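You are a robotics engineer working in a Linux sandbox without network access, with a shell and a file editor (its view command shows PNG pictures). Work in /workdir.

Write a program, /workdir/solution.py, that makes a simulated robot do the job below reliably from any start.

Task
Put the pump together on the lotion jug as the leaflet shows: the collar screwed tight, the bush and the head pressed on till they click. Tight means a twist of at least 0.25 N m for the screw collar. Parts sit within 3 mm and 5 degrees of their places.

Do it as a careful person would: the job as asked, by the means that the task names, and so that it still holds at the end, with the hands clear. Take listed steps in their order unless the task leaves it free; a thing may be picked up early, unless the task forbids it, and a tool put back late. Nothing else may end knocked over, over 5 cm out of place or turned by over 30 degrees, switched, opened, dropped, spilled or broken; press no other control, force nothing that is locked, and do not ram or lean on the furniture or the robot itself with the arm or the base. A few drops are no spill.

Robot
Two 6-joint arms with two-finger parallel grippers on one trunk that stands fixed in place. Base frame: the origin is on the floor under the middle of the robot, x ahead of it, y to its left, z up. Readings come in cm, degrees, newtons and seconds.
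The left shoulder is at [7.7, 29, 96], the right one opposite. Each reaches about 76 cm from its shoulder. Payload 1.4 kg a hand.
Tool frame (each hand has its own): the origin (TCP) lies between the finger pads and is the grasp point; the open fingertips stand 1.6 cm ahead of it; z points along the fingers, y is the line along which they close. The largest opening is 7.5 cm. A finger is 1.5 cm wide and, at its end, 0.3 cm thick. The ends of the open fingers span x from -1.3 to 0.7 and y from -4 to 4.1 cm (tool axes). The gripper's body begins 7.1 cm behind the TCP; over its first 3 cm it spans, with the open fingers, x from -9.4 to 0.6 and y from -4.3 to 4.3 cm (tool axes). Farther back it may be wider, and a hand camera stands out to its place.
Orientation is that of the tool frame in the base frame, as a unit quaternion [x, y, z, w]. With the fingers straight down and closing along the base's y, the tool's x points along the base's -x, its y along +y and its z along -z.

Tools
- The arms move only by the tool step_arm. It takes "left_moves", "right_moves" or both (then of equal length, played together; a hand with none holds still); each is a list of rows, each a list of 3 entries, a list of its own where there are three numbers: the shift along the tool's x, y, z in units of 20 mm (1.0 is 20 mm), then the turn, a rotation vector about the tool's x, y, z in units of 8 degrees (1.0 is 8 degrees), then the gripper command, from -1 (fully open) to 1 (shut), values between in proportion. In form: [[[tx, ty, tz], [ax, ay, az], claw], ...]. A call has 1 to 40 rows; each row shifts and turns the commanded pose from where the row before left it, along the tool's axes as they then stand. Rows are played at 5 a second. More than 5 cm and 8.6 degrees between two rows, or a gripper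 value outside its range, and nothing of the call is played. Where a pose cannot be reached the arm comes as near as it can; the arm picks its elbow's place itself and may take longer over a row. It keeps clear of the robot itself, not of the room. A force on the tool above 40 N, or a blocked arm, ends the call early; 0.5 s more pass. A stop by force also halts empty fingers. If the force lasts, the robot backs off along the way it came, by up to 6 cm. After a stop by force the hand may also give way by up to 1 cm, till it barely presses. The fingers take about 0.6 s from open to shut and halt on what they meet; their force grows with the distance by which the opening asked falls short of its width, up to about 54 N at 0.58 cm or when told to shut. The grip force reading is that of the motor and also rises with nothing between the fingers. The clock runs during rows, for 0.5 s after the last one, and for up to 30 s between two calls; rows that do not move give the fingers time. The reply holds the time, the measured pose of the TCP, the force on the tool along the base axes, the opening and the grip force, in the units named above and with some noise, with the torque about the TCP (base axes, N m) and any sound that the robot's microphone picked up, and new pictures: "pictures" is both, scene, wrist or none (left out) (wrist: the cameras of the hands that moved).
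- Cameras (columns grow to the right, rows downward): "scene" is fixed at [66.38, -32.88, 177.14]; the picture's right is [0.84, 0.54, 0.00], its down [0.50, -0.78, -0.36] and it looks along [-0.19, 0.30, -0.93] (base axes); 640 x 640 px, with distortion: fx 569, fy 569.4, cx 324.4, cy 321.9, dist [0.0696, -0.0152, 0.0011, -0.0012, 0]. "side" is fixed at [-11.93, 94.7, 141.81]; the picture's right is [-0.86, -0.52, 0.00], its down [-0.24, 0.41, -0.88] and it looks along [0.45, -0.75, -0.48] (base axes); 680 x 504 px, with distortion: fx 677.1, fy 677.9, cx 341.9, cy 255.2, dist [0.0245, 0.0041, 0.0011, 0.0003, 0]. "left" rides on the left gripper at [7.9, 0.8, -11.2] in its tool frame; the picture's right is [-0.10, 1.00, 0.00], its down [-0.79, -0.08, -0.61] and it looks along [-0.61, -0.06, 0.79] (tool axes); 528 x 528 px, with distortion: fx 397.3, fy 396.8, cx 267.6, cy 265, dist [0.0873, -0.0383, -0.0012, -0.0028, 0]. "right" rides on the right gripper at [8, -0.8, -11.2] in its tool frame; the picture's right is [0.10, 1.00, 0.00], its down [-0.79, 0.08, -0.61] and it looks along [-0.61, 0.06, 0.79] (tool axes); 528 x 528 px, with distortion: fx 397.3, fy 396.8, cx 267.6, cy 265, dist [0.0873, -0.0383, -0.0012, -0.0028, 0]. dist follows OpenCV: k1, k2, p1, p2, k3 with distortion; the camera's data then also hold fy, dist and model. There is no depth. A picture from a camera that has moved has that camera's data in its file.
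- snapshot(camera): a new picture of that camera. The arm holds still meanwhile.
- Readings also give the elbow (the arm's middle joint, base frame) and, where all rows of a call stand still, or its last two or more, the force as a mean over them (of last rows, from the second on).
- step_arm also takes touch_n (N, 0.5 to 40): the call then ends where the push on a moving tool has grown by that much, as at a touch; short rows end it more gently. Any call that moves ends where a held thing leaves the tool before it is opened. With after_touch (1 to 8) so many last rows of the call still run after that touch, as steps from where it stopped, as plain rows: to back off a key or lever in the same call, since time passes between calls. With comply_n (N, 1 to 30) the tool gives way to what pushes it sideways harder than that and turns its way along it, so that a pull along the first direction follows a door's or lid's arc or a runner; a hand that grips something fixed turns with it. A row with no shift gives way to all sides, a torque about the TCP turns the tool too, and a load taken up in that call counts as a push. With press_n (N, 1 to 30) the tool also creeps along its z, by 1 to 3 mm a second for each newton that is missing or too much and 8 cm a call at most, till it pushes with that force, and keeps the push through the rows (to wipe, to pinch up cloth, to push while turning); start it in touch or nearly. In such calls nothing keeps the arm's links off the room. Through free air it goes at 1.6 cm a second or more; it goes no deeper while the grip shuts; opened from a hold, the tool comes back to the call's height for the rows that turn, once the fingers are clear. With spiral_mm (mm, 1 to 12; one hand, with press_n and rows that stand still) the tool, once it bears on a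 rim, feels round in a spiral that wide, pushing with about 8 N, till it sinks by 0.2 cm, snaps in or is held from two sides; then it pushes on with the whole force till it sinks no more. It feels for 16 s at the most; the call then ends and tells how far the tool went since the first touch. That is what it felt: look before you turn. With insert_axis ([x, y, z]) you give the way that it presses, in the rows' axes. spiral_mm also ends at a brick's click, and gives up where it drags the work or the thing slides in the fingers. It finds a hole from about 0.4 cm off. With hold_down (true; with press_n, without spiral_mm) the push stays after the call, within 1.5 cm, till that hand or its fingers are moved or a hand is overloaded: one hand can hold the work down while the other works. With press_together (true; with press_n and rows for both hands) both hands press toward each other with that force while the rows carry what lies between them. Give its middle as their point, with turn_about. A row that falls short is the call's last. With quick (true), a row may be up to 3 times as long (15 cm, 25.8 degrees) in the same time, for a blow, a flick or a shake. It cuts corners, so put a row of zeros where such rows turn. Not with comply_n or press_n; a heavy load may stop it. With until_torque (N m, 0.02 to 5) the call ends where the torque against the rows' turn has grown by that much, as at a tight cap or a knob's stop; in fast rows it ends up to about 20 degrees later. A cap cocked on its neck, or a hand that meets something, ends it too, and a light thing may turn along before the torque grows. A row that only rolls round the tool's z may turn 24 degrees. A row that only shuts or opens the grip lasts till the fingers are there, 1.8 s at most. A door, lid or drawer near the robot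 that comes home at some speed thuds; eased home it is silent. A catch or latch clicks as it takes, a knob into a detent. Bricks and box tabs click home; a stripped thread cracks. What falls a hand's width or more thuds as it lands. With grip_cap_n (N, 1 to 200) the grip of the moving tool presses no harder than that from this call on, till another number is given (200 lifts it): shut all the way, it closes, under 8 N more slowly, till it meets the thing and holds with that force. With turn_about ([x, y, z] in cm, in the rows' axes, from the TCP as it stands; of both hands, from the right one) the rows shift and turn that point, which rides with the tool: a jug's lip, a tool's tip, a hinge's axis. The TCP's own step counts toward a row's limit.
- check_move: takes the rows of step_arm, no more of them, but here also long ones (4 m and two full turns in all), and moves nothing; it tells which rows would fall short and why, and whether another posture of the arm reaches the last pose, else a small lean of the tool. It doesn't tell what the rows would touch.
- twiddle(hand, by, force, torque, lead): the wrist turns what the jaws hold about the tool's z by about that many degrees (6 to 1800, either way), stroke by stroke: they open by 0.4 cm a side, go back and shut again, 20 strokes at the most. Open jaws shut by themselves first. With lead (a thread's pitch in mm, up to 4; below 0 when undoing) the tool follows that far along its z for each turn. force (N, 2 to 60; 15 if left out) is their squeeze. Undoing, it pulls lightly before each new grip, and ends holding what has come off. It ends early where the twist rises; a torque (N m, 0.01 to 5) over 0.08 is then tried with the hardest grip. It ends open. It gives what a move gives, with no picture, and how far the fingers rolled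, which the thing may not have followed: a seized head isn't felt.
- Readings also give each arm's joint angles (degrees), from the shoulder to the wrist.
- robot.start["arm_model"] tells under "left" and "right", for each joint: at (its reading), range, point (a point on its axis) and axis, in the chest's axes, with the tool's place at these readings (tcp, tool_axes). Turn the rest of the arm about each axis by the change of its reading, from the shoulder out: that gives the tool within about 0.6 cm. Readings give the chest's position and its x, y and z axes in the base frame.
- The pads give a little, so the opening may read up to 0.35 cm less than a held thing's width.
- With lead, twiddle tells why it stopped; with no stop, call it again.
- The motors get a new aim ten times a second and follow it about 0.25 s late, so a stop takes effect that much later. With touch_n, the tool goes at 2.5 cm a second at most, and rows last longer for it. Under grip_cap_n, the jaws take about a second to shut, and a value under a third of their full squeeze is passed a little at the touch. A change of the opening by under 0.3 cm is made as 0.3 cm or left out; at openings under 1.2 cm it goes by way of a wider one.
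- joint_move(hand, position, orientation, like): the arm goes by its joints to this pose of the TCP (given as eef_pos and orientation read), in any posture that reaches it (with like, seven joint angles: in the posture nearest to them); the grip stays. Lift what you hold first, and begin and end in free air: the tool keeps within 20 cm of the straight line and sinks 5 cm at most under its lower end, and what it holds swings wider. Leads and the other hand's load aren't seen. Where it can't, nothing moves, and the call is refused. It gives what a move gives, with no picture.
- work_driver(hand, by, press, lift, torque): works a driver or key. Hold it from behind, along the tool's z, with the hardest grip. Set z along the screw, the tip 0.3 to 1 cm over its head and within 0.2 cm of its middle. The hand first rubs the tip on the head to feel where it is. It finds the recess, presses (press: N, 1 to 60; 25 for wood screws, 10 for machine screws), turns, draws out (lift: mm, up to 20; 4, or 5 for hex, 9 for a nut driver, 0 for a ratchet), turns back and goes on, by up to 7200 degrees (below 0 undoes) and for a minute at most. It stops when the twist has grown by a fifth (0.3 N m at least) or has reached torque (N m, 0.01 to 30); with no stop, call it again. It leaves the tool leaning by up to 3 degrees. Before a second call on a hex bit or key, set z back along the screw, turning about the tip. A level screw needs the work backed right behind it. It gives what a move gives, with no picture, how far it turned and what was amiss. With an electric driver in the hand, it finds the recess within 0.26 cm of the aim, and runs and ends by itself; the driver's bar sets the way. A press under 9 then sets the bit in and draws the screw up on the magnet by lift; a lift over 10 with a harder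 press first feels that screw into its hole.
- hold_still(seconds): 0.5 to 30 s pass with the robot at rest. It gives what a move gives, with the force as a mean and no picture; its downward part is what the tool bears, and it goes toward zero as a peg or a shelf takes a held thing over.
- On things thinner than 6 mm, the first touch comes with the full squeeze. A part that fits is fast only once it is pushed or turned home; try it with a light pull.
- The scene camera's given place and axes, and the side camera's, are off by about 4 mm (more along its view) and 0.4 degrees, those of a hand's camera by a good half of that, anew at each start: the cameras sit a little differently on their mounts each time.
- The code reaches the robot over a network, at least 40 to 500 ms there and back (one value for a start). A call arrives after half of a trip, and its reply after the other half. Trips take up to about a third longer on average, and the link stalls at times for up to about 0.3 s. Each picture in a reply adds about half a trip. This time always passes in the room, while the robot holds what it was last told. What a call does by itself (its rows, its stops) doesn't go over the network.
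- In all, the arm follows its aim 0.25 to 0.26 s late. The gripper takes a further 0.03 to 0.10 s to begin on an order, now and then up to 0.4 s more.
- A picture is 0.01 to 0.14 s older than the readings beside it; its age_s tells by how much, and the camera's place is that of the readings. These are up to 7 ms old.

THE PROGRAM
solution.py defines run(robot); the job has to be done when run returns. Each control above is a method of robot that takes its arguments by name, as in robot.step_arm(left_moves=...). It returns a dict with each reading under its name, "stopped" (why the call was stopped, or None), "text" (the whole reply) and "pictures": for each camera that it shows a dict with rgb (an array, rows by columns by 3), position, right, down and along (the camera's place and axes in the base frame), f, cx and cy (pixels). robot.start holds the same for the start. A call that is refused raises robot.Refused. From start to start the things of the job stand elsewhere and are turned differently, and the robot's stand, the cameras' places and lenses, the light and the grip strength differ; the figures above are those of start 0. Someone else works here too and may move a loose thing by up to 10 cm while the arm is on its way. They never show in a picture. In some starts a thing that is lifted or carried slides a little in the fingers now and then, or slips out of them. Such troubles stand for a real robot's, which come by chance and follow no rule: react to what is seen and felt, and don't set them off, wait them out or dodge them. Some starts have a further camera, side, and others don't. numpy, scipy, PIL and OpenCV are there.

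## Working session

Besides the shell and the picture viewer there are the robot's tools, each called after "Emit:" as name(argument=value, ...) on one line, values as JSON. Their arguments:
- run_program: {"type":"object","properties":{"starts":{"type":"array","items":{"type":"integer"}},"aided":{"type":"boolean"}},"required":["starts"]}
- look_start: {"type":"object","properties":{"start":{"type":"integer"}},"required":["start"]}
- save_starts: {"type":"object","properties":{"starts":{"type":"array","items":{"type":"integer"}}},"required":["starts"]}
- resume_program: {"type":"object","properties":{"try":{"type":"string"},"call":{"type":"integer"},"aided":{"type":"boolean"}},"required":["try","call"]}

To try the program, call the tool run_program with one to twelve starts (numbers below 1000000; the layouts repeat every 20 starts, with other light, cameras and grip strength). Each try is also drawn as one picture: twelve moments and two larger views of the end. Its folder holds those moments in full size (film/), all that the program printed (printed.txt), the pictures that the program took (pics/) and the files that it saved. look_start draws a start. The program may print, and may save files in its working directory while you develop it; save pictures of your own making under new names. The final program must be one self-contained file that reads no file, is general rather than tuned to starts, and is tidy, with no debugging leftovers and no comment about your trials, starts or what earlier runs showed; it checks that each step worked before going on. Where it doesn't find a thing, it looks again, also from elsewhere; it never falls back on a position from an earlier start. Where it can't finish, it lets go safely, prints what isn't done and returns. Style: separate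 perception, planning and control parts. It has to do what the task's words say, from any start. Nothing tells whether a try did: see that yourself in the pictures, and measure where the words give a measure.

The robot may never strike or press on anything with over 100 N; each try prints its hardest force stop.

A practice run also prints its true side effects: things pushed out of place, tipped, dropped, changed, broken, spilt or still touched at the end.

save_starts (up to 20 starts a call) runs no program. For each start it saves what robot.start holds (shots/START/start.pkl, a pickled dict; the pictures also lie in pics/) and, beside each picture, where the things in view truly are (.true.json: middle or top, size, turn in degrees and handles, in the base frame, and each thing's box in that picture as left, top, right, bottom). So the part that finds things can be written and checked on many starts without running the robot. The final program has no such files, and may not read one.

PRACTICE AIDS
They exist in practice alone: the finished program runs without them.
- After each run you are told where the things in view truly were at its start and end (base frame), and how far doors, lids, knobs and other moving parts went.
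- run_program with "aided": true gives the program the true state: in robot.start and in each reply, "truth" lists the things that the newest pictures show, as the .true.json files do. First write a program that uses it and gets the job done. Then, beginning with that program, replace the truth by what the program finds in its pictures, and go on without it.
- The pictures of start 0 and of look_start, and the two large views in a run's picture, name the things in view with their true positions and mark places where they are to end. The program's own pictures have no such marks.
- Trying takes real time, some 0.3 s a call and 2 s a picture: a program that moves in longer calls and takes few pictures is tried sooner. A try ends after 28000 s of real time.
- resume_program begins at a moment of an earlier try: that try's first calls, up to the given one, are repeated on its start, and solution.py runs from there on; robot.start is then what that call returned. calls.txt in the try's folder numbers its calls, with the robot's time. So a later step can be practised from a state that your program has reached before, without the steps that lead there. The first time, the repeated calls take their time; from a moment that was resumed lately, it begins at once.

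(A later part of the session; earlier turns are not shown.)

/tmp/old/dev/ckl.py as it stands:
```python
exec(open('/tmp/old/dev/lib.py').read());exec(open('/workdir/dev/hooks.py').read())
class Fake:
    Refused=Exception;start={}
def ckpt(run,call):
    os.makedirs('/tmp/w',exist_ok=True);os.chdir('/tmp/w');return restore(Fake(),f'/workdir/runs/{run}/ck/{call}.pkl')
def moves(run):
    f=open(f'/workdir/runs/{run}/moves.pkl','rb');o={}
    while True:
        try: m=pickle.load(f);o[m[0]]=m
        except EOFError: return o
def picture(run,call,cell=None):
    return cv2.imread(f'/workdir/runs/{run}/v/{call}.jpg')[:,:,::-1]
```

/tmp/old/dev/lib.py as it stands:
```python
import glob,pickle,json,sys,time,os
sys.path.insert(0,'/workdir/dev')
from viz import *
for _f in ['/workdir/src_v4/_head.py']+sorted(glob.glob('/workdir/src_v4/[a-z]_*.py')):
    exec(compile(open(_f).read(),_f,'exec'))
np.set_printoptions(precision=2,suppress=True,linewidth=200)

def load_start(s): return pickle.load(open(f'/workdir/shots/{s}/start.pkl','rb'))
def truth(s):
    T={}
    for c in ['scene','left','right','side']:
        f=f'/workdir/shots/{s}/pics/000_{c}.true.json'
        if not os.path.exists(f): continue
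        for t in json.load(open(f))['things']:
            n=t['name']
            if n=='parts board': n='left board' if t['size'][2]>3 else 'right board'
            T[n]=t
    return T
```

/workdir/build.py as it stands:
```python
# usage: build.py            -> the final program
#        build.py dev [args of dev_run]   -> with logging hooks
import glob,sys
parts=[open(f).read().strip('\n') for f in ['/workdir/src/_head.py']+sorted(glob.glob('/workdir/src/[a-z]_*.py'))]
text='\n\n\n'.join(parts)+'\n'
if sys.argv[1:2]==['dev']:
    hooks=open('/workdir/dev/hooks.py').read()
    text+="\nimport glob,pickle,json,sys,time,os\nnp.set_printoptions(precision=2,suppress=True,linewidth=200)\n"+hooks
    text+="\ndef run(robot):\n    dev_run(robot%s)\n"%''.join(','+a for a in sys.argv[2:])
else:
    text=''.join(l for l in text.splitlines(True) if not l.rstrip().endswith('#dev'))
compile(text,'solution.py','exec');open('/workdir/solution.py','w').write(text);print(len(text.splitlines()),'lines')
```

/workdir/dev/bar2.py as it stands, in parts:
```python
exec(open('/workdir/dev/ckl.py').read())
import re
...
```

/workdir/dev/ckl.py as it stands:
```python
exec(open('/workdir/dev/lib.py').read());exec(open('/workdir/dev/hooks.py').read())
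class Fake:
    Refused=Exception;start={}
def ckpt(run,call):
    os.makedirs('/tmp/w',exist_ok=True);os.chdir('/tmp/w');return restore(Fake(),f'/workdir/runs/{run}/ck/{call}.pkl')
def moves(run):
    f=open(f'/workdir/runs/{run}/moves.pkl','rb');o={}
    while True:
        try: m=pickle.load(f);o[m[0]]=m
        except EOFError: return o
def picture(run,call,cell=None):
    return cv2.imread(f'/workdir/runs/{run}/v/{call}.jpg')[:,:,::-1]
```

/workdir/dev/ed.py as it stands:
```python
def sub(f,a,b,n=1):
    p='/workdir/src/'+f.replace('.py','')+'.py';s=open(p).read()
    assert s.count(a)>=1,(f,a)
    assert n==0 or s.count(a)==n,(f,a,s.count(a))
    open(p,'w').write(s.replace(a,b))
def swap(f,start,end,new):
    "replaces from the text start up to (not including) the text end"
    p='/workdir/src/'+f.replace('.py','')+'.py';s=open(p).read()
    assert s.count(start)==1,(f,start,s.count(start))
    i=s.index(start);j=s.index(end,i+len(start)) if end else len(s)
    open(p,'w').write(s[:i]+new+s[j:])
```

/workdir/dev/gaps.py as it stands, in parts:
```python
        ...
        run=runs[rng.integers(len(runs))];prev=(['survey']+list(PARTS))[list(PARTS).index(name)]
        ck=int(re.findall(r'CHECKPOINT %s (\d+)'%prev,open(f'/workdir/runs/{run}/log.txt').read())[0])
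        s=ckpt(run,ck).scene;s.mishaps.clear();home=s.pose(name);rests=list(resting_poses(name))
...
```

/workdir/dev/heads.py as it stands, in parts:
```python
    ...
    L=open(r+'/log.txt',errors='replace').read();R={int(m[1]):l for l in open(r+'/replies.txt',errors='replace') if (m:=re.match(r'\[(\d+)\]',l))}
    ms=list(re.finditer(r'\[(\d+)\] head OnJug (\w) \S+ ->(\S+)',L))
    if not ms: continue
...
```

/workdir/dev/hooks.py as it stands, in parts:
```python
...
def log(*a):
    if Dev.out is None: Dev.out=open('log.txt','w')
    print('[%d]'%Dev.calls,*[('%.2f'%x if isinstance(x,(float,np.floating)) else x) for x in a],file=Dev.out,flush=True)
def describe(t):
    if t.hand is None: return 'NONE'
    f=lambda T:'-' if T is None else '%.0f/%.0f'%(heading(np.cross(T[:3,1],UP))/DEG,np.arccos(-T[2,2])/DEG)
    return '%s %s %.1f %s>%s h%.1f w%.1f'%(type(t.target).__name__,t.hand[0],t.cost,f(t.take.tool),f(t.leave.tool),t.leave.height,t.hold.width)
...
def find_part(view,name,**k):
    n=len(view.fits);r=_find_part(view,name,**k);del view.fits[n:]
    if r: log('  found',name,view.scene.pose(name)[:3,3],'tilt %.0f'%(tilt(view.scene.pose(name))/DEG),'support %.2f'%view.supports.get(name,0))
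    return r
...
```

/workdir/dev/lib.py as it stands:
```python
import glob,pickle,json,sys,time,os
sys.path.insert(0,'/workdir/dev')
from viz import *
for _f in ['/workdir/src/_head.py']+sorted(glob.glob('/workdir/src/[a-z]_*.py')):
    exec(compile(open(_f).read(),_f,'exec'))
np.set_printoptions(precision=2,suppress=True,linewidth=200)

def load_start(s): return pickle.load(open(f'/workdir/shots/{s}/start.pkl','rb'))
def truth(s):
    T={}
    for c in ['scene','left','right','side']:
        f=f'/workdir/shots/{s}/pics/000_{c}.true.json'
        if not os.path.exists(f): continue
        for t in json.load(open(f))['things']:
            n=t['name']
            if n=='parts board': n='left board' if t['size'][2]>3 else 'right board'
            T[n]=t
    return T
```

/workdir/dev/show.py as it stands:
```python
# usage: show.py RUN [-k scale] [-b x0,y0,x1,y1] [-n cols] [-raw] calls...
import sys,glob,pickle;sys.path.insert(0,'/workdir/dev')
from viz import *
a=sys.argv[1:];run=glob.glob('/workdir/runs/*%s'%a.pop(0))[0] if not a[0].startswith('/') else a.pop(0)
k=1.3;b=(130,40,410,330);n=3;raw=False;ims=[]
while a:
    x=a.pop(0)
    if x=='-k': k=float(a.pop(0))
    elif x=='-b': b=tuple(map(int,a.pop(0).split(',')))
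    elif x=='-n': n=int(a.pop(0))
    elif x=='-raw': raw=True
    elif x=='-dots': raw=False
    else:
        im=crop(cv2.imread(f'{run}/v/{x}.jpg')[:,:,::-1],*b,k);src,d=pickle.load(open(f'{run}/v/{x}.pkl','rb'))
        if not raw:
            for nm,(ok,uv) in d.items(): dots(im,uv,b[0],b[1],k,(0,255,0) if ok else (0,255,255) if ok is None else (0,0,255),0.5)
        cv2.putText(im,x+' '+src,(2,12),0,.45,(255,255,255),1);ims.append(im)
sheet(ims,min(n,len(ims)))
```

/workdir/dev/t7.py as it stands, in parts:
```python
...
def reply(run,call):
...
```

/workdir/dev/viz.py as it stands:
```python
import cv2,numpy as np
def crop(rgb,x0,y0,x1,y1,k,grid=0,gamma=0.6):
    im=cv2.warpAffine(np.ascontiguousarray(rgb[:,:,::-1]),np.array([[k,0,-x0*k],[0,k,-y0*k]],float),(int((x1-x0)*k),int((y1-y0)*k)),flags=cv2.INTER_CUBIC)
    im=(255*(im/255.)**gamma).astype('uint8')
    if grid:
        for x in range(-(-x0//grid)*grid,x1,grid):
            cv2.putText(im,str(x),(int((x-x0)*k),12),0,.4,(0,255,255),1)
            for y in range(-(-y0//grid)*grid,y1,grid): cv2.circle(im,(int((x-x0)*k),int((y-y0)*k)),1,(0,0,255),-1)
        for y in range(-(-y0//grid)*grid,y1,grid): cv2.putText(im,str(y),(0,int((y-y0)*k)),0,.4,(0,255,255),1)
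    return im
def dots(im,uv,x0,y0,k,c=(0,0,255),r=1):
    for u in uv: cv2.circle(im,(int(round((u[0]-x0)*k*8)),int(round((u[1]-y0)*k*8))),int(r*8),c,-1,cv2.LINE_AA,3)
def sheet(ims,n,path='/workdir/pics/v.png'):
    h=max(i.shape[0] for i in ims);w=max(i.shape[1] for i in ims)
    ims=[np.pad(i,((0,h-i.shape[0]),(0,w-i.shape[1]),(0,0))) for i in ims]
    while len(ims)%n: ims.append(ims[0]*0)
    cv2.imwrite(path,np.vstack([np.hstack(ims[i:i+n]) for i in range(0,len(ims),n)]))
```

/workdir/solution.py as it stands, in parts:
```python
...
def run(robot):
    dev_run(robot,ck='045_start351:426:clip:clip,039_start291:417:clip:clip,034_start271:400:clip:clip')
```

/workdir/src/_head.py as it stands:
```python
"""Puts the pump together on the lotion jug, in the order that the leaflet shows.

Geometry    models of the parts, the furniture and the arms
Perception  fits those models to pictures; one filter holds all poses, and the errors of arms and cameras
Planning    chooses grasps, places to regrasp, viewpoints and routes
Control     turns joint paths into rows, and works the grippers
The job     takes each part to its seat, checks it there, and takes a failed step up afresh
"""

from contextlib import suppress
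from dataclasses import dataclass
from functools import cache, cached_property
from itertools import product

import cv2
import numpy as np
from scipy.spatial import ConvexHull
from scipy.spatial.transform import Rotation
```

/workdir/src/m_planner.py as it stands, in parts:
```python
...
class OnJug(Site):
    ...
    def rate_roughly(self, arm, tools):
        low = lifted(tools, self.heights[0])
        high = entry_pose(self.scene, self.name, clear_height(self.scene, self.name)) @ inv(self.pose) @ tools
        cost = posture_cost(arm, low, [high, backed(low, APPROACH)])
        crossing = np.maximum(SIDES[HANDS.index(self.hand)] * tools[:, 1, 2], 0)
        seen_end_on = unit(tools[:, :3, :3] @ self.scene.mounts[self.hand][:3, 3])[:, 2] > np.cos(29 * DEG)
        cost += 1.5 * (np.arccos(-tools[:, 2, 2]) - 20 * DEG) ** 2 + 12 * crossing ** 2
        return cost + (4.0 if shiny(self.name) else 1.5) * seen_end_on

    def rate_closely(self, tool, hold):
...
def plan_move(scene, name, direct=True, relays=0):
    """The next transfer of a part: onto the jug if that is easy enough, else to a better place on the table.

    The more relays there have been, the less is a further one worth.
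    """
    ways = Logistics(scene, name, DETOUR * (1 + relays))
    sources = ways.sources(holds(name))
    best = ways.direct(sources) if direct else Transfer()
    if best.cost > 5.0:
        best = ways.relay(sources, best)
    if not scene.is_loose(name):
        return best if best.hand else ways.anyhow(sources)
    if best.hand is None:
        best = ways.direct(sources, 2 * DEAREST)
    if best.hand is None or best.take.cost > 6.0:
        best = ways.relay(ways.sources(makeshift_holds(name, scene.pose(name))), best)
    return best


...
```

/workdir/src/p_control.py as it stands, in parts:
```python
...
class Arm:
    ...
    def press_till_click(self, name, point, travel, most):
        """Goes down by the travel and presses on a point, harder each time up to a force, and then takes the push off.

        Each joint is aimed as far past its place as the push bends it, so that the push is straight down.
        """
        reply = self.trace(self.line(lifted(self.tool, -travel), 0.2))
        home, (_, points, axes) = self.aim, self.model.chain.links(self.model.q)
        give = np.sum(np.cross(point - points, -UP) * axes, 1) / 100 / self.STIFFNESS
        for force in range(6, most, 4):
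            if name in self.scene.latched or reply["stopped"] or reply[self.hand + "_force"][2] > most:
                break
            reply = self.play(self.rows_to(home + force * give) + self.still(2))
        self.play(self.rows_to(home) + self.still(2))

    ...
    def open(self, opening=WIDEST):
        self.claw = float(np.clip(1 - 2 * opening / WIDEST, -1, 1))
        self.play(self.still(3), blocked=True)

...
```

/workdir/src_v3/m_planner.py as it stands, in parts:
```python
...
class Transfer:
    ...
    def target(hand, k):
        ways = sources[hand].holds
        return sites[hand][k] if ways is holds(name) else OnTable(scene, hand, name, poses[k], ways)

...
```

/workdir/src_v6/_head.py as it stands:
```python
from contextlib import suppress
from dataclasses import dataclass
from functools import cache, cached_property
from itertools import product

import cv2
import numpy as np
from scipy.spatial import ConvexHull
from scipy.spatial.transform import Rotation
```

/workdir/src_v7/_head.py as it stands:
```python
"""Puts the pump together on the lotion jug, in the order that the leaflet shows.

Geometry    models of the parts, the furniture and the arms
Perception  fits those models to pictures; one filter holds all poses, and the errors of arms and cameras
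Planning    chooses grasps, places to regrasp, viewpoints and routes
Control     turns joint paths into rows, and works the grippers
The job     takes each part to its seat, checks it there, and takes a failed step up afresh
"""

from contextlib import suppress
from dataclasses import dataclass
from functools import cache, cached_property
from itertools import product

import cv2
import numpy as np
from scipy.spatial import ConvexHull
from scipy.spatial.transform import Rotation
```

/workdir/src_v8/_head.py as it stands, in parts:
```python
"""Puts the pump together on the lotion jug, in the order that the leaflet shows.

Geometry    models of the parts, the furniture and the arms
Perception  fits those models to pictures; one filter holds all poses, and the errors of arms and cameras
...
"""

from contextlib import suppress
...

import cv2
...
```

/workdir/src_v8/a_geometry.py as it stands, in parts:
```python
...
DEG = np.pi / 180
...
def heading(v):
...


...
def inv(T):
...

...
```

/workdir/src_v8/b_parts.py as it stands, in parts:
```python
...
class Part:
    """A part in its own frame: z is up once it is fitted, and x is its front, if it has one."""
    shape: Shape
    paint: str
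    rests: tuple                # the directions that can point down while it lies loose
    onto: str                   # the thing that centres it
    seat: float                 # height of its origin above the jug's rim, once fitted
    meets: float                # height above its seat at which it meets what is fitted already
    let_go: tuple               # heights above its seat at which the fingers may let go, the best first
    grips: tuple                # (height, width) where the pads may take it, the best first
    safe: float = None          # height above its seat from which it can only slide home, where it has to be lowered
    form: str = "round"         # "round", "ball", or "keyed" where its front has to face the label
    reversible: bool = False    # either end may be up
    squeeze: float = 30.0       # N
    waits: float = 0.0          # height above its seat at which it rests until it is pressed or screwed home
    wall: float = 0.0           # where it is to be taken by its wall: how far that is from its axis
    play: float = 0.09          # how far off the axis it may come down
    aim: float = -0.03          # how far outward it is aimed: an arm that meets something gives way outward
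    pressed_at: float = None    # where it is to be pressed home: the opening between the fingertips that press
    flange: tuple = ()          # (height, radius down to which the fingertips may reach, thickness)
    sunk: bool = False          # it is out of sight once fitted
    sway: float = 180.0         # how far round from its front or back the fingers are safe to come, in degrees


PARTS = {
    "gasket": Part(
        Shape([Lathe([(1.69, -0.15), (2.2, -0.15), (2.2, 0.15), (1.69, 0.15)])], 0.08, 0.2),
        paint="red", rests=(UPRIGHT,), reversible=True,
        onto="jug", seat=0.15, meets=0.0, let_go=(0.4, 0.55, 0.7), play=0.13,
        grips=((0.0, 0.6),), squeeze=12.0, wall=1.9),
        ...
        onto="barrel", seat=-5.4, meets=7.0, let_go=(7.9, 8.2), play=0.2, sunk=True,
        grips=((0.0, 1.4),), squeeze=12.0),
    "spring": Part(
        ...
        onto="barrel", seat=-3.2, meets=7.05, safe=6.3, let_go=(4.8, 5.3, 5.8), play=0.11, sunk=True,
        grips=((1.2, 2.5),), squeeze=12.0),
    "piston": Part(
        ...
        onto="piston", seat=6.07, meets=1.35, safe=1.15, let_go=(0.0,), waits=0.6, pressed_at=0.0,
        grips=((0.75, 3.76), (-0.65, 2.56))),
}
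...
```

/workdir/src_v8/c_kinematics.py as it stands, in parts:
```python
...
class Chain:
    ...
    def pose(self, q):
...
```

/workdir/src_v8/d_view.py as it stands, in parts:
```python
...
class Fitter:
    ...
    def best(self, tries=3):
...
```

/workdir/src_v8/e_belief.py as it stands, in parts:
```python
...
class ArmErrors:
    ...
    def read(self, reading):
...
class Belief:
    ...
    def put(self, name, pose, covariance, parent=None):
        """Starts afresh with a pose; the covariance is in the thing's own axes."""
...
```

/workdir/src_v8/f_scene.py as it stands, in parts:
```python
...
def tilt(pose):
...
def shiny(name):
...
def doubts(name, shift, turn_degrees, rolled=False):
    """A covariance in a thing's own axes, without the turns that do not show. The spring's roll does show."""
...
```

View /workdir/pics/v.png

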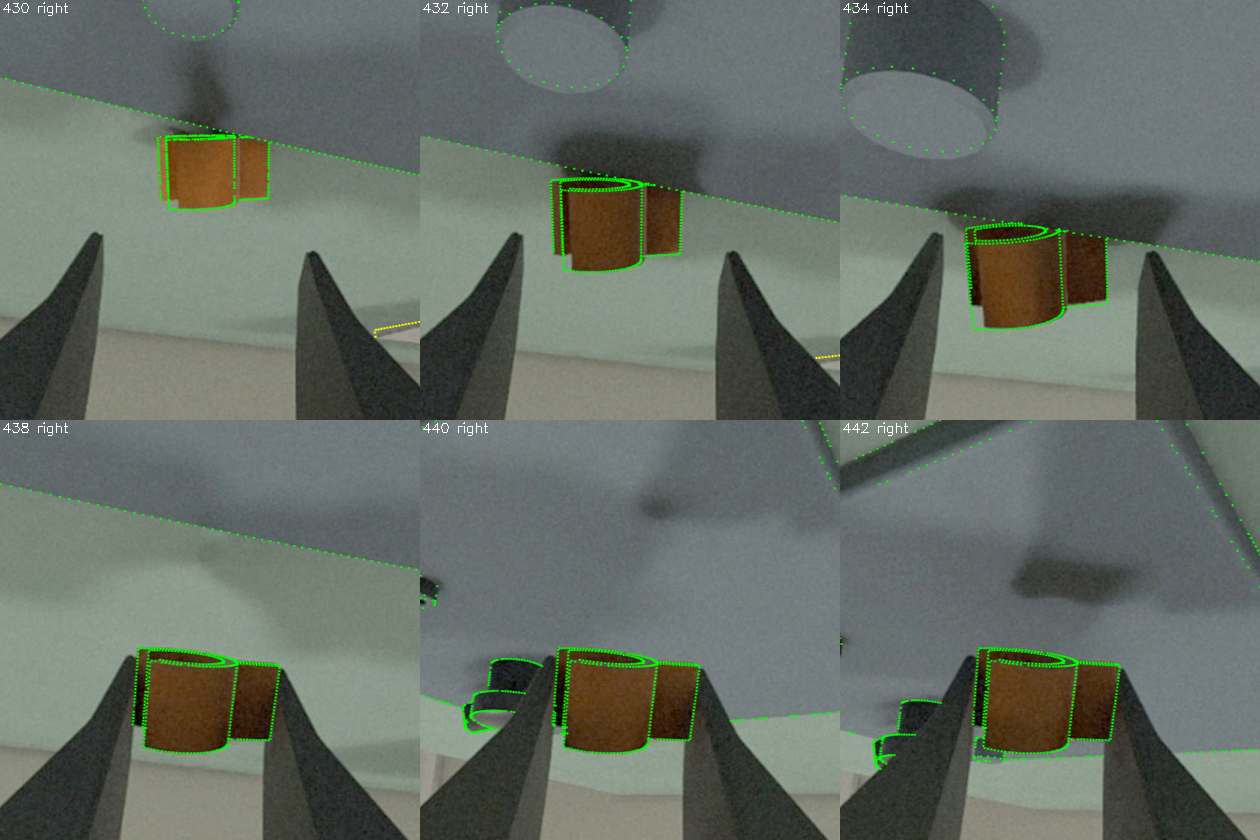

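```bash
cd /workdir && sed -n '/CHECKPOINT clip/,$p' runs/045_start354/log.txt | grep -v CHECKP | sed -E 's/(holder|left board|right board|leaflet|jug|barrel)[?!]? [0-9./]+,? ?//g' | cut -c1-170 | head -90
```

```text
[447] head OnJug r 3.8 -85/20>148/20 h0.0 w3.8
[451]   look right head 0.80/5/221
[453]   look right head 0.74/3/238
[455]   look right head 0.83/2/203
[455] grasp error [ 0.08 -0.12  0.01  0.22 -0.27  0.02]
[456] opening 3.67 3.76
[458]   look right head 0.85/5/169
[458] head OnJug r 2.9 ->151/20 h0.0 w3.8
[462]   look right bush 0.71/1/144, collar 0.76/3/258, clip 0.73/0/181, head 0.90/0/166
[463]   look left piston 0.68/1/82, bush 0.78/0/122, collar 0.69/1/229, clip 0.73/0/116, head 0.97/2/50
[466]   look right bush 0.75/1/134, collar 0.74/3/252, clip 0.68/1/136, head 0.91/0/172
[467]   look left piston 0.67/0/57, bush 0.78/0/122, collar 0.64/0/229, clip 0.75/0/119, head? 0.69/1/14
[467] miss [0.06 0.04 0.  ] turn 0.34 height 0.06
[468] STOPPED stopped in row 8 (right hand): the force on the tool changed by as much as was asked; the commanded pose now lies on the row's line, as far along as the too
[468] down 0 [-0.16  0.08  0.  ] 1.44 probe 0.45 lean 0.35
[470]   look right bush 0.69/1/147, collar 0.75/0/264, clip 0.74/12/194, head 0.85/0/172
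[471]   look left piston 0.60/0/83, bush 0.77/0/125, collar 0.70/2/230, clip 0.80/1/112, head 0.98/1/48
[473] STOPPED stopped in row 7 (right hand): the force on the tool changed by as much as was asked; the commanded pose now lies on the row's line, as far along as the too
[473] down 1 [-0.05  0.26  0.  ] 1.47 probe 0.45 lean 0.28
[475]   look right bush 0.81/1/139, collar 0.73/1/258, clip 0.80/3/177, head 0.88/0/173
[476]   look left piston 0.61/0/83, bush 0.79/0/122, collar 0.70/2/230, clip 0.81/0/109, head 1.00/0/48
[478] STOPPED stopped in row 8 (right hand): the force on the tool changed by as much as was asked; the commanded pose now lies on the row's line, as far along as the too
[478] down 2 [-0.23  0.05  0.  ] 1.40 probe 0.45 lean 0.22
[480]   look right piston? 0.35/0/38, bush 0.74/1/164, collar 0.77/1/262, clip 0.76/1/254, head 0.81/0/173
[481]   look left piston 0.63/0/82, bush 0.82/0/122, collar 0.68/1/230, clip 0.81/0/101, head 0.99/1/46
[483] STOPPED stopped in row 8 (right hand): the force on the tool changed by as much as was asked; the commanded pose now lies on the row's line, as far along as the too
[483] down 3 [-0.27  0.12  0.  ] 1.41 probe 0.45 lean 0.26
[485]   look right bush 0.73/0/140, collar 0.73/0/256, clip 0.84/2/188, head 0.86/0/173
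[486]   look left piston 0.70/0/85, bush 0.81/0/127, collar 0.72/2/231, clip 0.78/0/102, head 1.00/1/47
[488] STOPPED stopped in row 9 (right hand): the force on the tool changed by as much as was asked; the commanded pose now lies on the row's line, as far along as the too
[488] down 4 [-0.25  0.32  0.  ] 1.46 probe 0.45 lean 0.45
[490]   look right piston? 0.06/0/9, bush 0.78/1/143, collar 0.75/0/258, clip 0.78/1/222, head 0.83/0/173
[491]   look left piston 0.64/0/82, bush 0.79/0/127, collar 0.67/1/232, clip 0.77/1/102, head? 0.99/1/41
[493] STOPPED stopped in row 10 (right hand): the force on the tool changed by as much as was asked; the commanded pose now lies on the row's line, as far along as the to
[493] down 5 [-0.2  -0.03  0.  ] 1.42 probe 0.45 lean 0.59
[495]   look right bush 0.75/0/119, collar 0.73/0/248, clip 0.74/3/149, head 0.87/0/173
[496]   look left piston 0.69/0/82, bush 0.82/0/124, collar 0.73/1/230, clip 0.77/0/98, head? 0.99/1/37
[498] STOPPED stopped in row 8 (right hand): the force on the tool changed by as much as was asked; the commanded pose now lies on the row's line, as far along as the too
[498] down 6 [-0.5  0.2  0. ] 1.57 probe 0.45 lean 0.90
[499]   look right bush? 0.70/0/55, collar 0.71/0/218, clip 0.74/0/79, head 0.91/0/172
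[499] down at 1.55 for 0.45
[499] SETBACK head the head met something on its way down
[502] head OnJug r 3.8 ->152/20 h0.0 w3.8
[506]   look right bush 0.75/0/133, collar 0.76/1/253, clip 0.80/1/180, head 0.88/0/173
[507]   look left piston 0.73/1/81, bush 0.82/1/121, collar 0.69/1/231, clip 0.81/1/99, head 1.00/0/49
[510]   look right bush 0.77/0/135, collar 0.75/1/254, clip 0.74/1/160, head 0.91/0/173
[511]   look left piston? 0.71/0/32, bush 0.83/0/123, collar 0.69/0/231, clip 0.82/1/100, head? 0.99/0/13
[511] miss [0.12 0.07 0.  ] turn 0.63 height -0.16
[514]   look right bush 0.65/0/130, collar 0.71/1/249, clip 0.74/1/148, head 0.90/0/173
[515]   look left piston? 0.75/0/33, bush 0.81/0/120, collar 0.70/1/231, clip 0.81/0/99, head? 0.99/0/10
[515] miss [0.05 0.12 0.  ] turn 0.54 height -0.15
[518]   look right bush 0.75/0/129, collar 0.73/1/251, clip 0.75/0/142, head 0.90/0/172
[519]   look left piston 0.76/0/51, bush 0.81/0/123, collar 0.70/1/231, clip 0.84/0/98, head? 0.98/0/10
[519] miss [0.   0.06 0.  ] turn 0.50 height -0.06
[520] STOPPED stopped in row 7 (right hand): the force on the tool changed by as much as was asked; the commanded pose now lies on the row's line, as far along as the too
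[520] down 0 [-0.34  0.14  0.  ] 1.40 probe 0.45 lean 1.01
[522]   look right piston? 0.48/4/40, bush 0.68/0/163, collar 0.75/1/265, clip 0.77/1/241, head 0.85/0/172
[523]   look left piston 0.71/1/82, bush 0.83/0/123, collar 0.73/1/230, clip 0.86/0/98, head 0.97/1/48
[525] STOPPED stopped in row 8 (right hand): the force on the tool changed by as much as was asked; the commanded pose now lies on the row's line, as far along as the too
[525] down 1 [0.01 0.26 0.  ] 1.40 probe 0.45 lean 1.02
[527]   look right bush 0.79/0/139, collar 0.74/1/260, clip 0.81/1/198, head 0.86/0/173
[528]   look left piston 0.66/0/82, bush 0.81/0/123, collar 0.66/2/232, clip 0.82/0/98, head? 0.99/2/43
[530] STOPPED stopped in row 8 (right hand): the force on the tool changed by as much as was asked; the commanded pose now lies on the row's line, as far along as the too
[530] down 2 [-0.29  0.05  0.  ] 1.41 probe 0.45 lean 1.12
[532]   look right piston? 0.78/0/19, bush 0.74/1/148, collar 0.78/0/258, clip 0.77/1/223, head 0.82/0/173
[533]   look left piston 0.71/0/81, bush 0.81/0/114, collar 0.67/0/230, clip 0.77/1/98, head? 0.97/1/18
[535] STOPPED stopped in row 8 (right hand): the force on the tool changed by as much as was asked; the commanded pose now lies on the row's line, as far along as the too
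[535] down 3 [-0.13  0.05  0.  ] 1.36 probe 0.45 lean 1.34
[537]   look right bush 0.78/0/132, collar 0.73/0/255, clip 0.81/2/188, head 0.88/0/173
[538]   look left piston 0.72/0/82, bush 0.80/0/114, collar 0.72/2/232, clip 0.78/0/98, head 0.99/1/44
[540] STOPPED stopped in row 9 (right hand): the force on the tool changed by as much as was asked; the commanded pose now lies on the row's line, as far along as the too
[540] down 4 [-0.28  0.34  0.  ] 1.38 probe 0.45 lean 1.62
[542]   look right bush 0.77/0/136, collar 0.74/0/255, clip 0.84/1/188, head 0.89/0/173
[543]   look left piston 0.72/0/82, bush 0.82/0/111, collar 0.71/1/232, clip 0.81/1/97, head 0.98/0/47
[545] STOPPED stopped in row 7 (right hand): the force on the tool changed by as much as was asked; the commanded pose now lies on the row's line, as far along as the too
[545] down 5 [-0.16 -0.15  0.  ] 1.27 probe 0.45 lean 1.93
[547]   look right bush 0.77/0/128, collar 0.71/0/253, clip 0.71/0/149, head 0.89/0/173
[548]   look left piston 0.75/0/85, bush 0.79/0/121, collar 0.74/1/232, clip 0.83/1/114, head 0.98/0/49
[550] STOPPED stopped in row 10 (right hand): the force on the tool changed by as much as was asked; the commanded pose now lies on the row's line, as far along as the to
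[550] down 6 [-0.27  0.45  0.  ] 1.38 probe 0.45 lean 2.17
[551]   look right bush 0.71/0/82, collar 0.74/0/226, clip 0.70/0/93, head 0.92/0/173
[551] down at 1.41 for 0.45
[551] SETBACK head the head met something on its way down
[554] head OnJug r 4.7 ->152/20 h0.0 w3.8
[558]   look right bush 0.75/1/132, collar 0.72/1/257, clip 0.78/1/161, head 0.88/0/173
[559]   look left piston 0.74/0/85, bush 0.81/0/113, collar 0.74/0/231, clip 0.82/1/113, head 0.99/1/50
[562]   look right bush 0.76/0/131, collar 0.76/0/254, clip 0.76/0/168, head 0.92/0/173
[563]   look left piston? 0.71/0/36, bush 0.78/0/116, collar 0.68/0/231, clip 0.81/1/114
[563] miss [0.23 0.09 0.  ] turn 0.47 height -0.08
[566]   look right bush 0.76/0/130, collar 0.74/1/255, clip 0.72/0/157, head 0.92/0/173
```

```bash
cd /workdir && sed -n '/CHECKPOINT clip/,$p' runs/045_start336/log.txt | grep -v CHECKP | sed -E 's/(holder|left board|right board|leaflet|jug|barrel)[?!]? [0-9./]+,? ?//g' | cut -c1-170 | head -60; grep -E "^\[49[0-9]\]" runs/045_start336/replies.txt | sed -E 's/\| left_eef_pos.*\| right_eef_pos/ /' | sed -E 's/right_(orientation|ft_torque|elbow|joint angles|mean force)[^|]*\|//g; s/\| right joints.*axes: [^|]*//' | cut -c1-260
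```

```text
[471] head OnJug r 0.5 -42/20>42/20 h0.0 w3.8
[475]   look right head 0.81/5/283
[477]   look right head 0.80/3/282
[479]   look right head 0.76/3/285
[479] grasp error [-0.15  0.01  0.02 -0.06  0.41  0.07]
[480] opening 3.69 3.76
[482]   look right head 0.79/1/277
[482] head OnJug r 0.0 ->41/20 h0.0 w3.8
[485]   look right piston 0.78/1/116, bush 0.82/1/218, collar 0.75/1/317, blue ball 0.78/0/23, clip 0.85/1/247, head 0.74/0/277
[486]   look left piston 0.61/3/104, bush 0.77/2/145, collar 0.73/1/298, blue ball? 0.67/0/9, clip 0.83/0/147, head 0.77/2/187
[489]   look right piston? 0.80/1/65, bush 0.81/1/227, collar 0.75/2/320, clip 0.82/1/258, head 0.76/0/276
[490]   look left piston 0.63/1/75, bush 0.79/1/146, collar 0.73/1/297, blue ball? 0.00/0/10, clip 0.82/0/146, head 0.69/1/173
[490] miss [ 0.   -0.09  0.  ] turn 0.09 height -0.11
[491] down 0 [-0.09  0.04  0.  ] 0.93 probe 0.45 lean 0.09
[492]   look right piston? 0.85/0/30, bush 0.83/0/248, collar 0.74/0/320, clip 0.84/1/224, head 0.75/0/275
[492] down at 0.92 for 0.45
[496] SOUND snap
[500]   look left piston? 0.21/0/104, bush 0.74/1/145, collar 0.71/0/297, blue ball? 0.00/0/10, clip 0.62/1/146
[501]   look right piston? 0.19/0/132, bush 0.77/0/196, collar 0.75/0/320, blue ball? 0.02/0/20, clip 0.59/2/224
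[501]   on jug head True ['0.80/263', '0.80/282']
[505] END DONE real 1049 cpu 115 sim 1102.90
[491] step_arm {'right_moves': 9, 'pictures': 'none', 'touch_n': 10} time: 1075.8  : [42.34, -2.33, 94.8] |  right_force: [2.4, 2.2, 5.5] |   right_grip_width: 3.69 | right_grasp_force: 26.9 |   right joints allow a turn about the tool's z of: [120.0, -120.0] 
[493] step_arm {'right_moves': 6, 'pictures': 'none', 'grip_cap_n': 54.0} time: 1078.4  : [42.31, -2.28, 94.79] |  right_force: [1.9, 1.3, 5.6] |   right_grip_width: 3.67 | right_grasp_force: 53.7 |   right joints allow a turn about the tool's z of: [120.0, -1
[494] step_arm {'right_moves': 7, 'pictures': 'none'} time: 1080.5  : [42.31, -2.28, 94.29] |  right_force: [-1.4, -1.0, 6.1] |   right_grip_width: 3.67 | right_grasp_force: 53.1 |   right joints allow a turn about the tool's z of: [120.0, -120.0] | chest posi
[495] step_arm {'right_moves': 3, 'pictures': 'none'} time: 1081.8  : [42.3, -2.33, 94.09] |  right_force: [-2.9, -2.0, 10.8] |   right_grip_width: 3.67 | right_grasp_force: 54.0 |   right joints allow a turn about the tool's z of: [120.0, -120.0] | chest posi
[496] step_arm {'right_moves': 3, 'pictures': 'none'} time: 1083.0  : [42.24, -2.36, 93.72] |  right_force: [0.3, 0.6, 11.1] |   right_grip_width: 3.67 | right_grasp_force: 53.4 |   right joints allow a turn about the tool's z of: [120.0, -120.0] | chest posit
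[497] step_arm {'right_moves': 3, 'pictures': 'none'} time: 1084.3  : [42.36, -2.38, 93.93] |  right_force: [-3.2, -0.7, -1.0] |   right_grip_width: 3.67 | right_grasp_force: 53.1 |   right joints allow a turn about the tool's z of: [120.0, -120.0] | chest pos
[498] step_arm {'right_moves': 3, 'pictures': 'none'} time: 1085.8  : [42.34, -2.41, 93.81] |  right_force: [3.0, 2.3, 1.0] |   right_grip_width: 4.76 | right_grasp_force: 0.0 |   right joints allow a turn about the tool's z of: [120.0, -120.0] | chest positio
[499] step_arm {'right_moves': 14, 'pictures': 'none'} time: 1089.2  : [41.2, -3.61, 98.6] |  right_force: [0.4, 0.9, -1.8] |   right_grip_width: 4.76 | right_grasp_force: 0.1 |   right joints allow a turn about the tool's z of: [120.0, -120.0] | chest positio
```

```bash
cd /workdir && ls runs/045_start336 runs/045_start336/film; cat runs/045_start336/printed.txt; tail -3 runs/045_start336/calls.txt | cut -c1-300; python dev/show.py 045_start336 -n 2 -k 2.2 -b 130,60,410,340 500 501
```

```text
runs/045_start336:
calls.txt
ck
film
film.png
log.txt
moves.pkl
pics
printed.txt
replies.txt
solution.py
v

runs/045_start336/film:
00_0s.png
01_40s.png
02_84s.png
03_110s.png
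04_169s.png
05_256s.png
06_359s.png
07_503s.png
08_696s.png
09_819s.png
10_964s.png
11_1103s.png
barrel: the barrel does not lie as it seemed to
503 1093.3 s step_arm
504 1098.2 s step_arm
505 1102.9 s step_arm
```

View /workdir/pics/v.png

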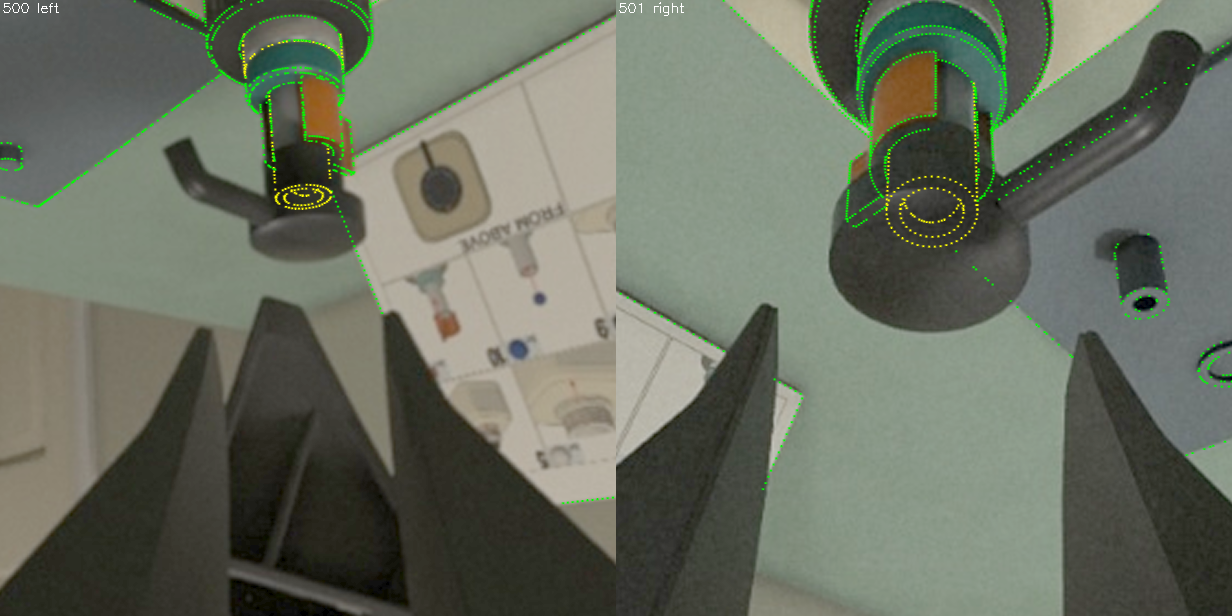

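```bash
cd /workdir && cat > /tmp/t2.py <<'E'
exec(open('/workdir/dev/ckl.py').read())
import re
for p in sorted(glob.glob('/workdir/runs/04[45]_*')):
    run=os.path.basename(p);L=open(p+'/log.txt').read();m=re.findall(r'CHECKPOINT head (\d+)',L)
    if not m: continue
    s=ckpt(run,int(m[0])).scene;J=inv(s.pose('jug'))
    H,C,P,B=(J@s.pose(n) for n in ('head','clip','piston','bush'))
    snaps=[int(x) for x in re.findall(r'\[(\d+)\] SOUND snap',L)]
    R={int(l[1:l.index(']')]):l for l in open(p+'/replies.txt')}
    hand=re.findall(r'head OnJug (\w)',L)[-1];hand='left' if hand=='l' else 'right'
    F=[re.findall(hand+r'_force: \[([^]]*)\]',R[c])[0].split(', ')[2] for c in range(snaps[-1]-3,snaps[-1]+2) if c in R]
    print(run,'head %.2f clip %.2f piston %.2f bush %.2f'%(H[2,3]-6.07,C[2,3]-3.55,P[2,3]-2.5,B[2,3]-1.67),'tilt head %.1f'%(tilt(H)/DEG),H[:2,2].round(3),'yaw head %.1f clip %.1f'%((heading(-H[:3,0]))/DEG,heading(-C[:3,0])/DEG),'F',F)
E
OMP_NUM_THREADS=1 python /tmp/t2.py
```

```text
044_start323 head 0.03 clip 0.04 piston -0.04 bush 0.02 tilt head 2.0 [-0.03  0.01] yaw head 0.1 clip -0.4 F ['6.2', '11.1', '13.7', '17.5', '7.0']
044_start324 head 0.01 clip 0.04 piston -0.03 bush 0.06 tilt head 0.8 [-0.01 -0.  ] yaw head 0.6 clip -0.1 F ['4.6', '9.2', '13.9', '12.7', '4.4']
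044_start325 head 0.02 clip 0.06 piston -0.03 bush 0.05 tilt head 0.4 [-0.01  0.  ] yaw head -0.1 clip 1.3 F ['6.5', '11.4', '12.0', '13.7', '-1.7']
044_start326 head -0.02 clip 0.00 piston -0.04 bush 0.06 tilt head 1.0 [-0.02 -0.01] yaw head 0.5 clip 0.1 F ['5.2', '13.6', '11.0', '4.0']
044_start327 head 0.03 clip 0.08 piston 0.00 bush 0.08 tilt head 0.8 [-0.01 -0.  ] yaw head -0.1 clip -0.4 F ['5.9', '11.6', '16.5', '13.8', '6.4']
044_start328 head -0.03 clip 0.02 piston -0.03 bush 0.01 tilt head 1.7 [-0.03 -0.01] yaw head -1.2 clip -0.1 F ['2.3', '11.3', '15.5', '14.5', '6.6']
044_start329 head 0.00 clip 0.02 piston -0.02 bush 0.02 tilt head 0.8 [-0.01  0.  ] yaw head 0.0 clip 0.8 F ['4.6', '10.7', '13.9', '14.7', '0.8']
044_start330 head -0.05 clip -0.03 piston -0.10 bush 0.04 tilt head 0.9 [-0.    0.01] yaw head -0.6 clip -1.0 F ['5.1', '9.0', '15.4', '12.7', '1.0']
044_start331 head -0.06 clip -0.07 piston -0.05 bush -0.01 tilt head 1.2 [-0.    0.02] yaw head -0.5 clip 2.0 F ['10.6', '13.2', '13.2', '15.5', '-2.6']
044_start332 head 0.01 clip 0.07 piston -0.01 bush 0.09 tilt head 0.8 [-0.01  0.01] yaw head 0.7 clip 0.5 F ['8.7', '13.7', '13.1', '12.2', '3.4']
044_start333 head 0.01 clip 0.05 piston -0.02 bush 0.08 tilt head 0.4 [-0.01 -0.  ] yaw head -0.0 clip 1.2 F ['9.8', '11.3', '15.4', '14.8', '-0.9']
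044_start334 head -0.04 clip 0.01 piston -0.04 bush -0.01 tilt head 1.7 [-0.03  0.01] yaw head 0.5 clip 1.3 F ['10.6', '13.1', '15.6', '17.4', '6.7']
045_start335 head -0.04 clip 0.00 piston -0.02 bush 0.02 tilt head 1.4 [-0.02 -0.01] yaw head 0.3 clip -0.9 F ['4.7', '12.5', '10.6', '3.7']
045_start336 head 0.09 clip 0.05 piston -0.06 bush 0.06 tilt head 0.3 [-0.01  0.  ] yaw head -0.0 clip 0.2 F ['5.6', '6.1', '10.8', '11.1', '-1.0']
045_start337 head -0.03 clip 0.03 piston -0.03 bush 0.04 tilt head 0.5 [-0.01 -0.  ] yaw head -0.3 clip -1.1 F ['3.7', '11.2', '13.8', '16.3', '6.4']
045_start338 head -0.05 clip 0.02 piston -0.06 bush 0.02 tilt head 0.9 [-0.02 -0.  ] yaw head 0.4 clip -0.6 F ['9.0', '10.3', '13.2', '14.5', '1.4']
045_start339 head -0.02 clip 0.01 piston -0.04 bush 0.00 tilt head 1.7 [-0.03 -0.  ] yaw head -0.9 clip -1.9 F ['6.1', '11.3', '15.2', '14.9', '0.8']
045_start340 head -0.04 clip 0.02 piston -0.01 bush -0.00 tilt head 0.6 [-0.01 -0.  ] yaw head -0.0 clip -2.6 F ['-0.5', '11.6', '14.8', '13.1', '4.1']
045_start341 head -0.02 clip 0.03 piston -0.02 bush 0.04 tilt head 0.0 [-0. -0.] yaw head -0.0 clip 0.9 F ['7.4', '9.6', '12.3', '13.0', '-0.8']
045_start342 head -0.01 clip -0.02 piston -0.03 bush 0.07 tilt head 1.5 [-0.02 -0.01] yaw head 0.6 clip -0.1 F ['3.5', '10.7', '17.4', '15.7', '5.6']
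045_start348 head -0.02 clip 0.03 piston -0.02 bush 0.03 tilt head 0.4 [-0.01 -0.  ] yaw head 0.6 clip -1.0 F ['7.3', '10.9', '14.9', '13.0', '-1.6']
045_start353 head 0.02 clip 0.06 piston 0.00 bush 0.08 tilt head 0.5 [-0.01 -0.01] yaw head 0.6 clip 0.2 F ['9.1', '10.0', '15.3', '13.3', '4.3']
045_start354 head -0.04 clip -0.02 piston -0.09 bush -0.01 tilt head 1.6 [-0.03  0.01] yaw head 0.3 clip -3.5 F ['7.4', '9.8', '13.3', '13.2', '-1.8']
```

```bash
cd /workdir && cat > /tmp/e3.py <<'E'
exec(open('/workdir/dev/ed.py').read())
sub('m_planner','''        cost += 1.5 * (np.arccos(-tools[:, 2, 2]) - 20 * DEG) ** 2 + 12 * crossing ** 2
        return cost + (4.0 if shiny(self.name) else 1.5) * seen_end_on
''','''        part, lean = PARTS[self.name], np.arccos(-tools[:, 2, 2])
        if part.form == "keyed":        # these need a push, and a level wrist gives way to that
            cost += 6 * np.maximum(lean - 50 * DEG, 0)
        return cost + 1.5 * (lean - 20 * DEG) ** 2 + 12 * crossing ** 2 + part.end_on * seen_end_on
''')
sub('b_parts','''    sway: float = 180.0 ''','''    end_on: float = 1.5         # the cost of fitting it with the holding hand's camera right above it
    sway: float = 180.0 ''')
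sub('b_parts','''        grips=((0.0, 1.4),), squeeze=12.0),''','''        grips=((0.0, 1.4),), squeeze=12.0, end_on=4.0),''')
sub('b_parts','''        grips=((1.2, 2.5),), squeeze=12.0),''','''        grips=((1.2, 2.5),), squeeze=12.0, end_on=4.0),''')
sub('b_parts','''        grips=((0.75, 3.76), (-0.65, 2.56))),''','''        grips=((0.75, 3.76), (-0.65, 2.56)), end_on=4.0),''')
sub('p_control','''            if name in self.scene.latched or reply["stopped"] or reply[self.hand + "_force"][2] > most:
                break
''','''            seated = name in self.scene.latched and force > 14      # a catch may take before the part is right down
            if seated or reply["stopped"] or reply[self.hand + "_force"][2] > most:
                break
''')
E
python /tmp/e3.py; cat > /tmp/t3.py <<'E'
exec(open('/workdir/dev/ckl.py').read())
import re
for run,name,ck in (('045_start354','head',447),('045_start342','head',None),('044_start334','head',None),('045_start351','clip',445),('045_start351','clip',485),('039_start291','clip',436),('045_start348','head',None)):
    L=open(f'/workdir/runs/{run}/log.txt').read()
    ck=ck or int(re.findall(r'CHECKPOINT before take %s (\d+)'%name,L)[0])
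    s=ckpt(run,ck).scene;s.mishaps.clear()
    for i in range(4):
        t0=time.time();t=plan_move(s,name,relays=i);print(run,name,describe(t),t.hand and t.hold.makeshift,'%.1fs'%(time.time()-t0))
        if not isinstance(t.target,OnTable): break
        s.belief.put(name,t.target.pose,doubts(name,.1,1));print('    ->',t.target.pose[:3,3],'tilt %.0f'%(tilt(t.target.pose)/DEG))
E
OMP_NUM_THREADS=1 python /tmp/t3.py
```

```text
045_start354 head OnJug r 4.8 95/30>-32/30 h0.0 w3.8 False 0.9s
045_start342 head OnTable r 2.3 -36/0>94/0 h0.0 w3.8 False 2.2s
    -> [ 38.34 -21.84  76.2 ] tilt 0
045_start342 head OnJug r 0.5 -41/20>43/20 h0.0 w3.8 False 0.0s
044_start334 head OnJug r 4.8 96/30>-32/30 h0.0 w3.8 False 0.0s
045_start351 clip OnTable r 20.0 30/50>-26/50 h0.0 w2.2 True 4.0s
    -> [ 44.28 -23.67  76.08] tilt 90
045_start351 clip OnTable r 11.6 59/52>115/40 h0.3 w2.6 False 1.4s
    -> [ 44.14 -23.75  75.76] tilt 0
045_start351 clip OnJug r 1.3 -5/40>12/40 h0.1 w2.6 False 0.0s
045_start351 clip OnJug l 7.2 -60/25>-48/70 h0.1 w2.6 False 1.4s
039_start291 clip OnTable r 24.1 30/50>-65/50 h0.0 w3.8 True 3.9s
    -> [ 44.28 -23.88  76.08] tilt 90
039_start291 clip OnTable r 11.7 79/52>115/40 h0.3 w2.6 False 1.5s
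    -> [ 44.21 -23.75  75.76] tilt 0
039_start291 clip OnJug r 1.3 -5/40>12/40 h0.1 w2.6 False 0.0s
045_start348 head OnTable r 11.4 -24/43>-39/43 h0.0 w3.8 False 2.5s
    -> [ 45.2  -28.11  76.49] tilt 70
045_start348 head OnTable r 8.6 -33/33>49/50 h0.0 w3.8 False 2.4s
    -> [ 46.76 -28.84  76.2 ] tilt 0
045_start348 head OnJug r 1.0 -41/40>43/40 h0.0 w3.8 False 0.0s
```

```bash
cd /workdir && python - <<'E'
exec(open('/workdir/dev/ed.py').read())
sub('m_planner','    if best.cost > 5.0:','    if best.cost > 4.0:')
E
OMP_NUM_THREADS=1 python /tmp/t3.py | head -8; (OMP_NUM_THREADS=1 python dev/gaps.py 1 30 clip > /tmp/g1.txt 2>&1 &  OMP_NUM_THREADS=1 python dev/gaps.py 2 30 head > /tmp/g2.txt 2>&1; wait); cat /tmp/g1.txt /tmp/g2.txt | cut -c1-260
```

```text
045_start354 head OnTable r 2.4 80/0>-22/0 h0.0 w3.8 False 3.0s
    -> [ 37.46 -21.26  76.2 ] tilt 0
045_start354 head OnJug r 0.3 38/20>13/20 h0.0 w3.8 False 0.0s
045_start342 head OnTable r 2.3 -36/0>94/0 h0.0 w3.8 False 2.1s
    -> [ 38.34 -21.84  76.2 ] tilt 0
045_start342 head OnJug r 0.5 -41/20>43/20 h0.0 w3.8 False 0.0s
044_start334 head OnTable r 2.4 81/0>-22/0 h0.0 w3.8 False 2.2s
    -> [ 39.67 -22.26  76.2 ] tilt 0
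clip 034_start278 at [ 72. -40.] down [-0.5 -0.9  0. ] jug [ 53. -13.]: OnTable r 17.1 -7/52>61/52 h0.3 w2.6 take 3.3 2s
clip 039_start295 at [ 48. -42.] down [-0.5  0.9  0. ] jug [47. -8.]: OnTable r 17.9 9/16>-101/16 h0.0 w2.6 take 1.9 2s
clip 039_start291 at [ 72. -30.] down [-0.5  0.9  0. ] jug [53. -3.]: OnTable r 19.2 67/56>130/40 h0.3 w2.6 take 13.7 4s
clip 039_start292 at [ 48. -32.] down [-0.5  0.9  0. ] jug [47. -8.]: OnTable r 16.1 60/42>79/42 h0.3 w2.6 take 3.2 2s
clip 034_start265 at [ 47. -27.] down [-0.5  0.9  0. ] jug [43.  7.]: OnTable r 15.0 -104/16>19/16 h0.0 w2.6 take 2.1 2s
clip costs [ 0.8  0.9  0.9  1.   1.1  1.1  1.2  1.2  1.3  1.3  1.6  1.7  1.8  2.   2.5  2.9  3.2  3.4  3.7  3.9  3.9  4.   7.4  8.5  9.  15.  16.1 17.1 17.9 19.2]
head 034_start268 at [ 72. -32.] down [ 0.2 -0.9 -0.3] jug [52. -3.]: OnTable r 9.3 0/50>46/50 h0.0 w3.6 MAKESHIFT take 0.7 5s
head 034_start268 at [ 70. -35.] down [ 0.2 -0.9 -0.3] jug [52. -3.]: OnTable r 12.2 9/53>-55/53 h0.0 w3.8 take 1.4 2s
head costs [ 0.3  0.5  0.5  0.6  0.7  0.7  0.8  0.8  0.9  0.9  1.   1.3  1.3  1.5  2.1  2.5  2.6  3.2  3.4  3.7  4.1  7.2  7.2  8.4  8.6  8.8  9.3  9.3  9.4 12.2]
```

```bash
cd /workdir; python build.py dev
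```

```text
2975 lines
```

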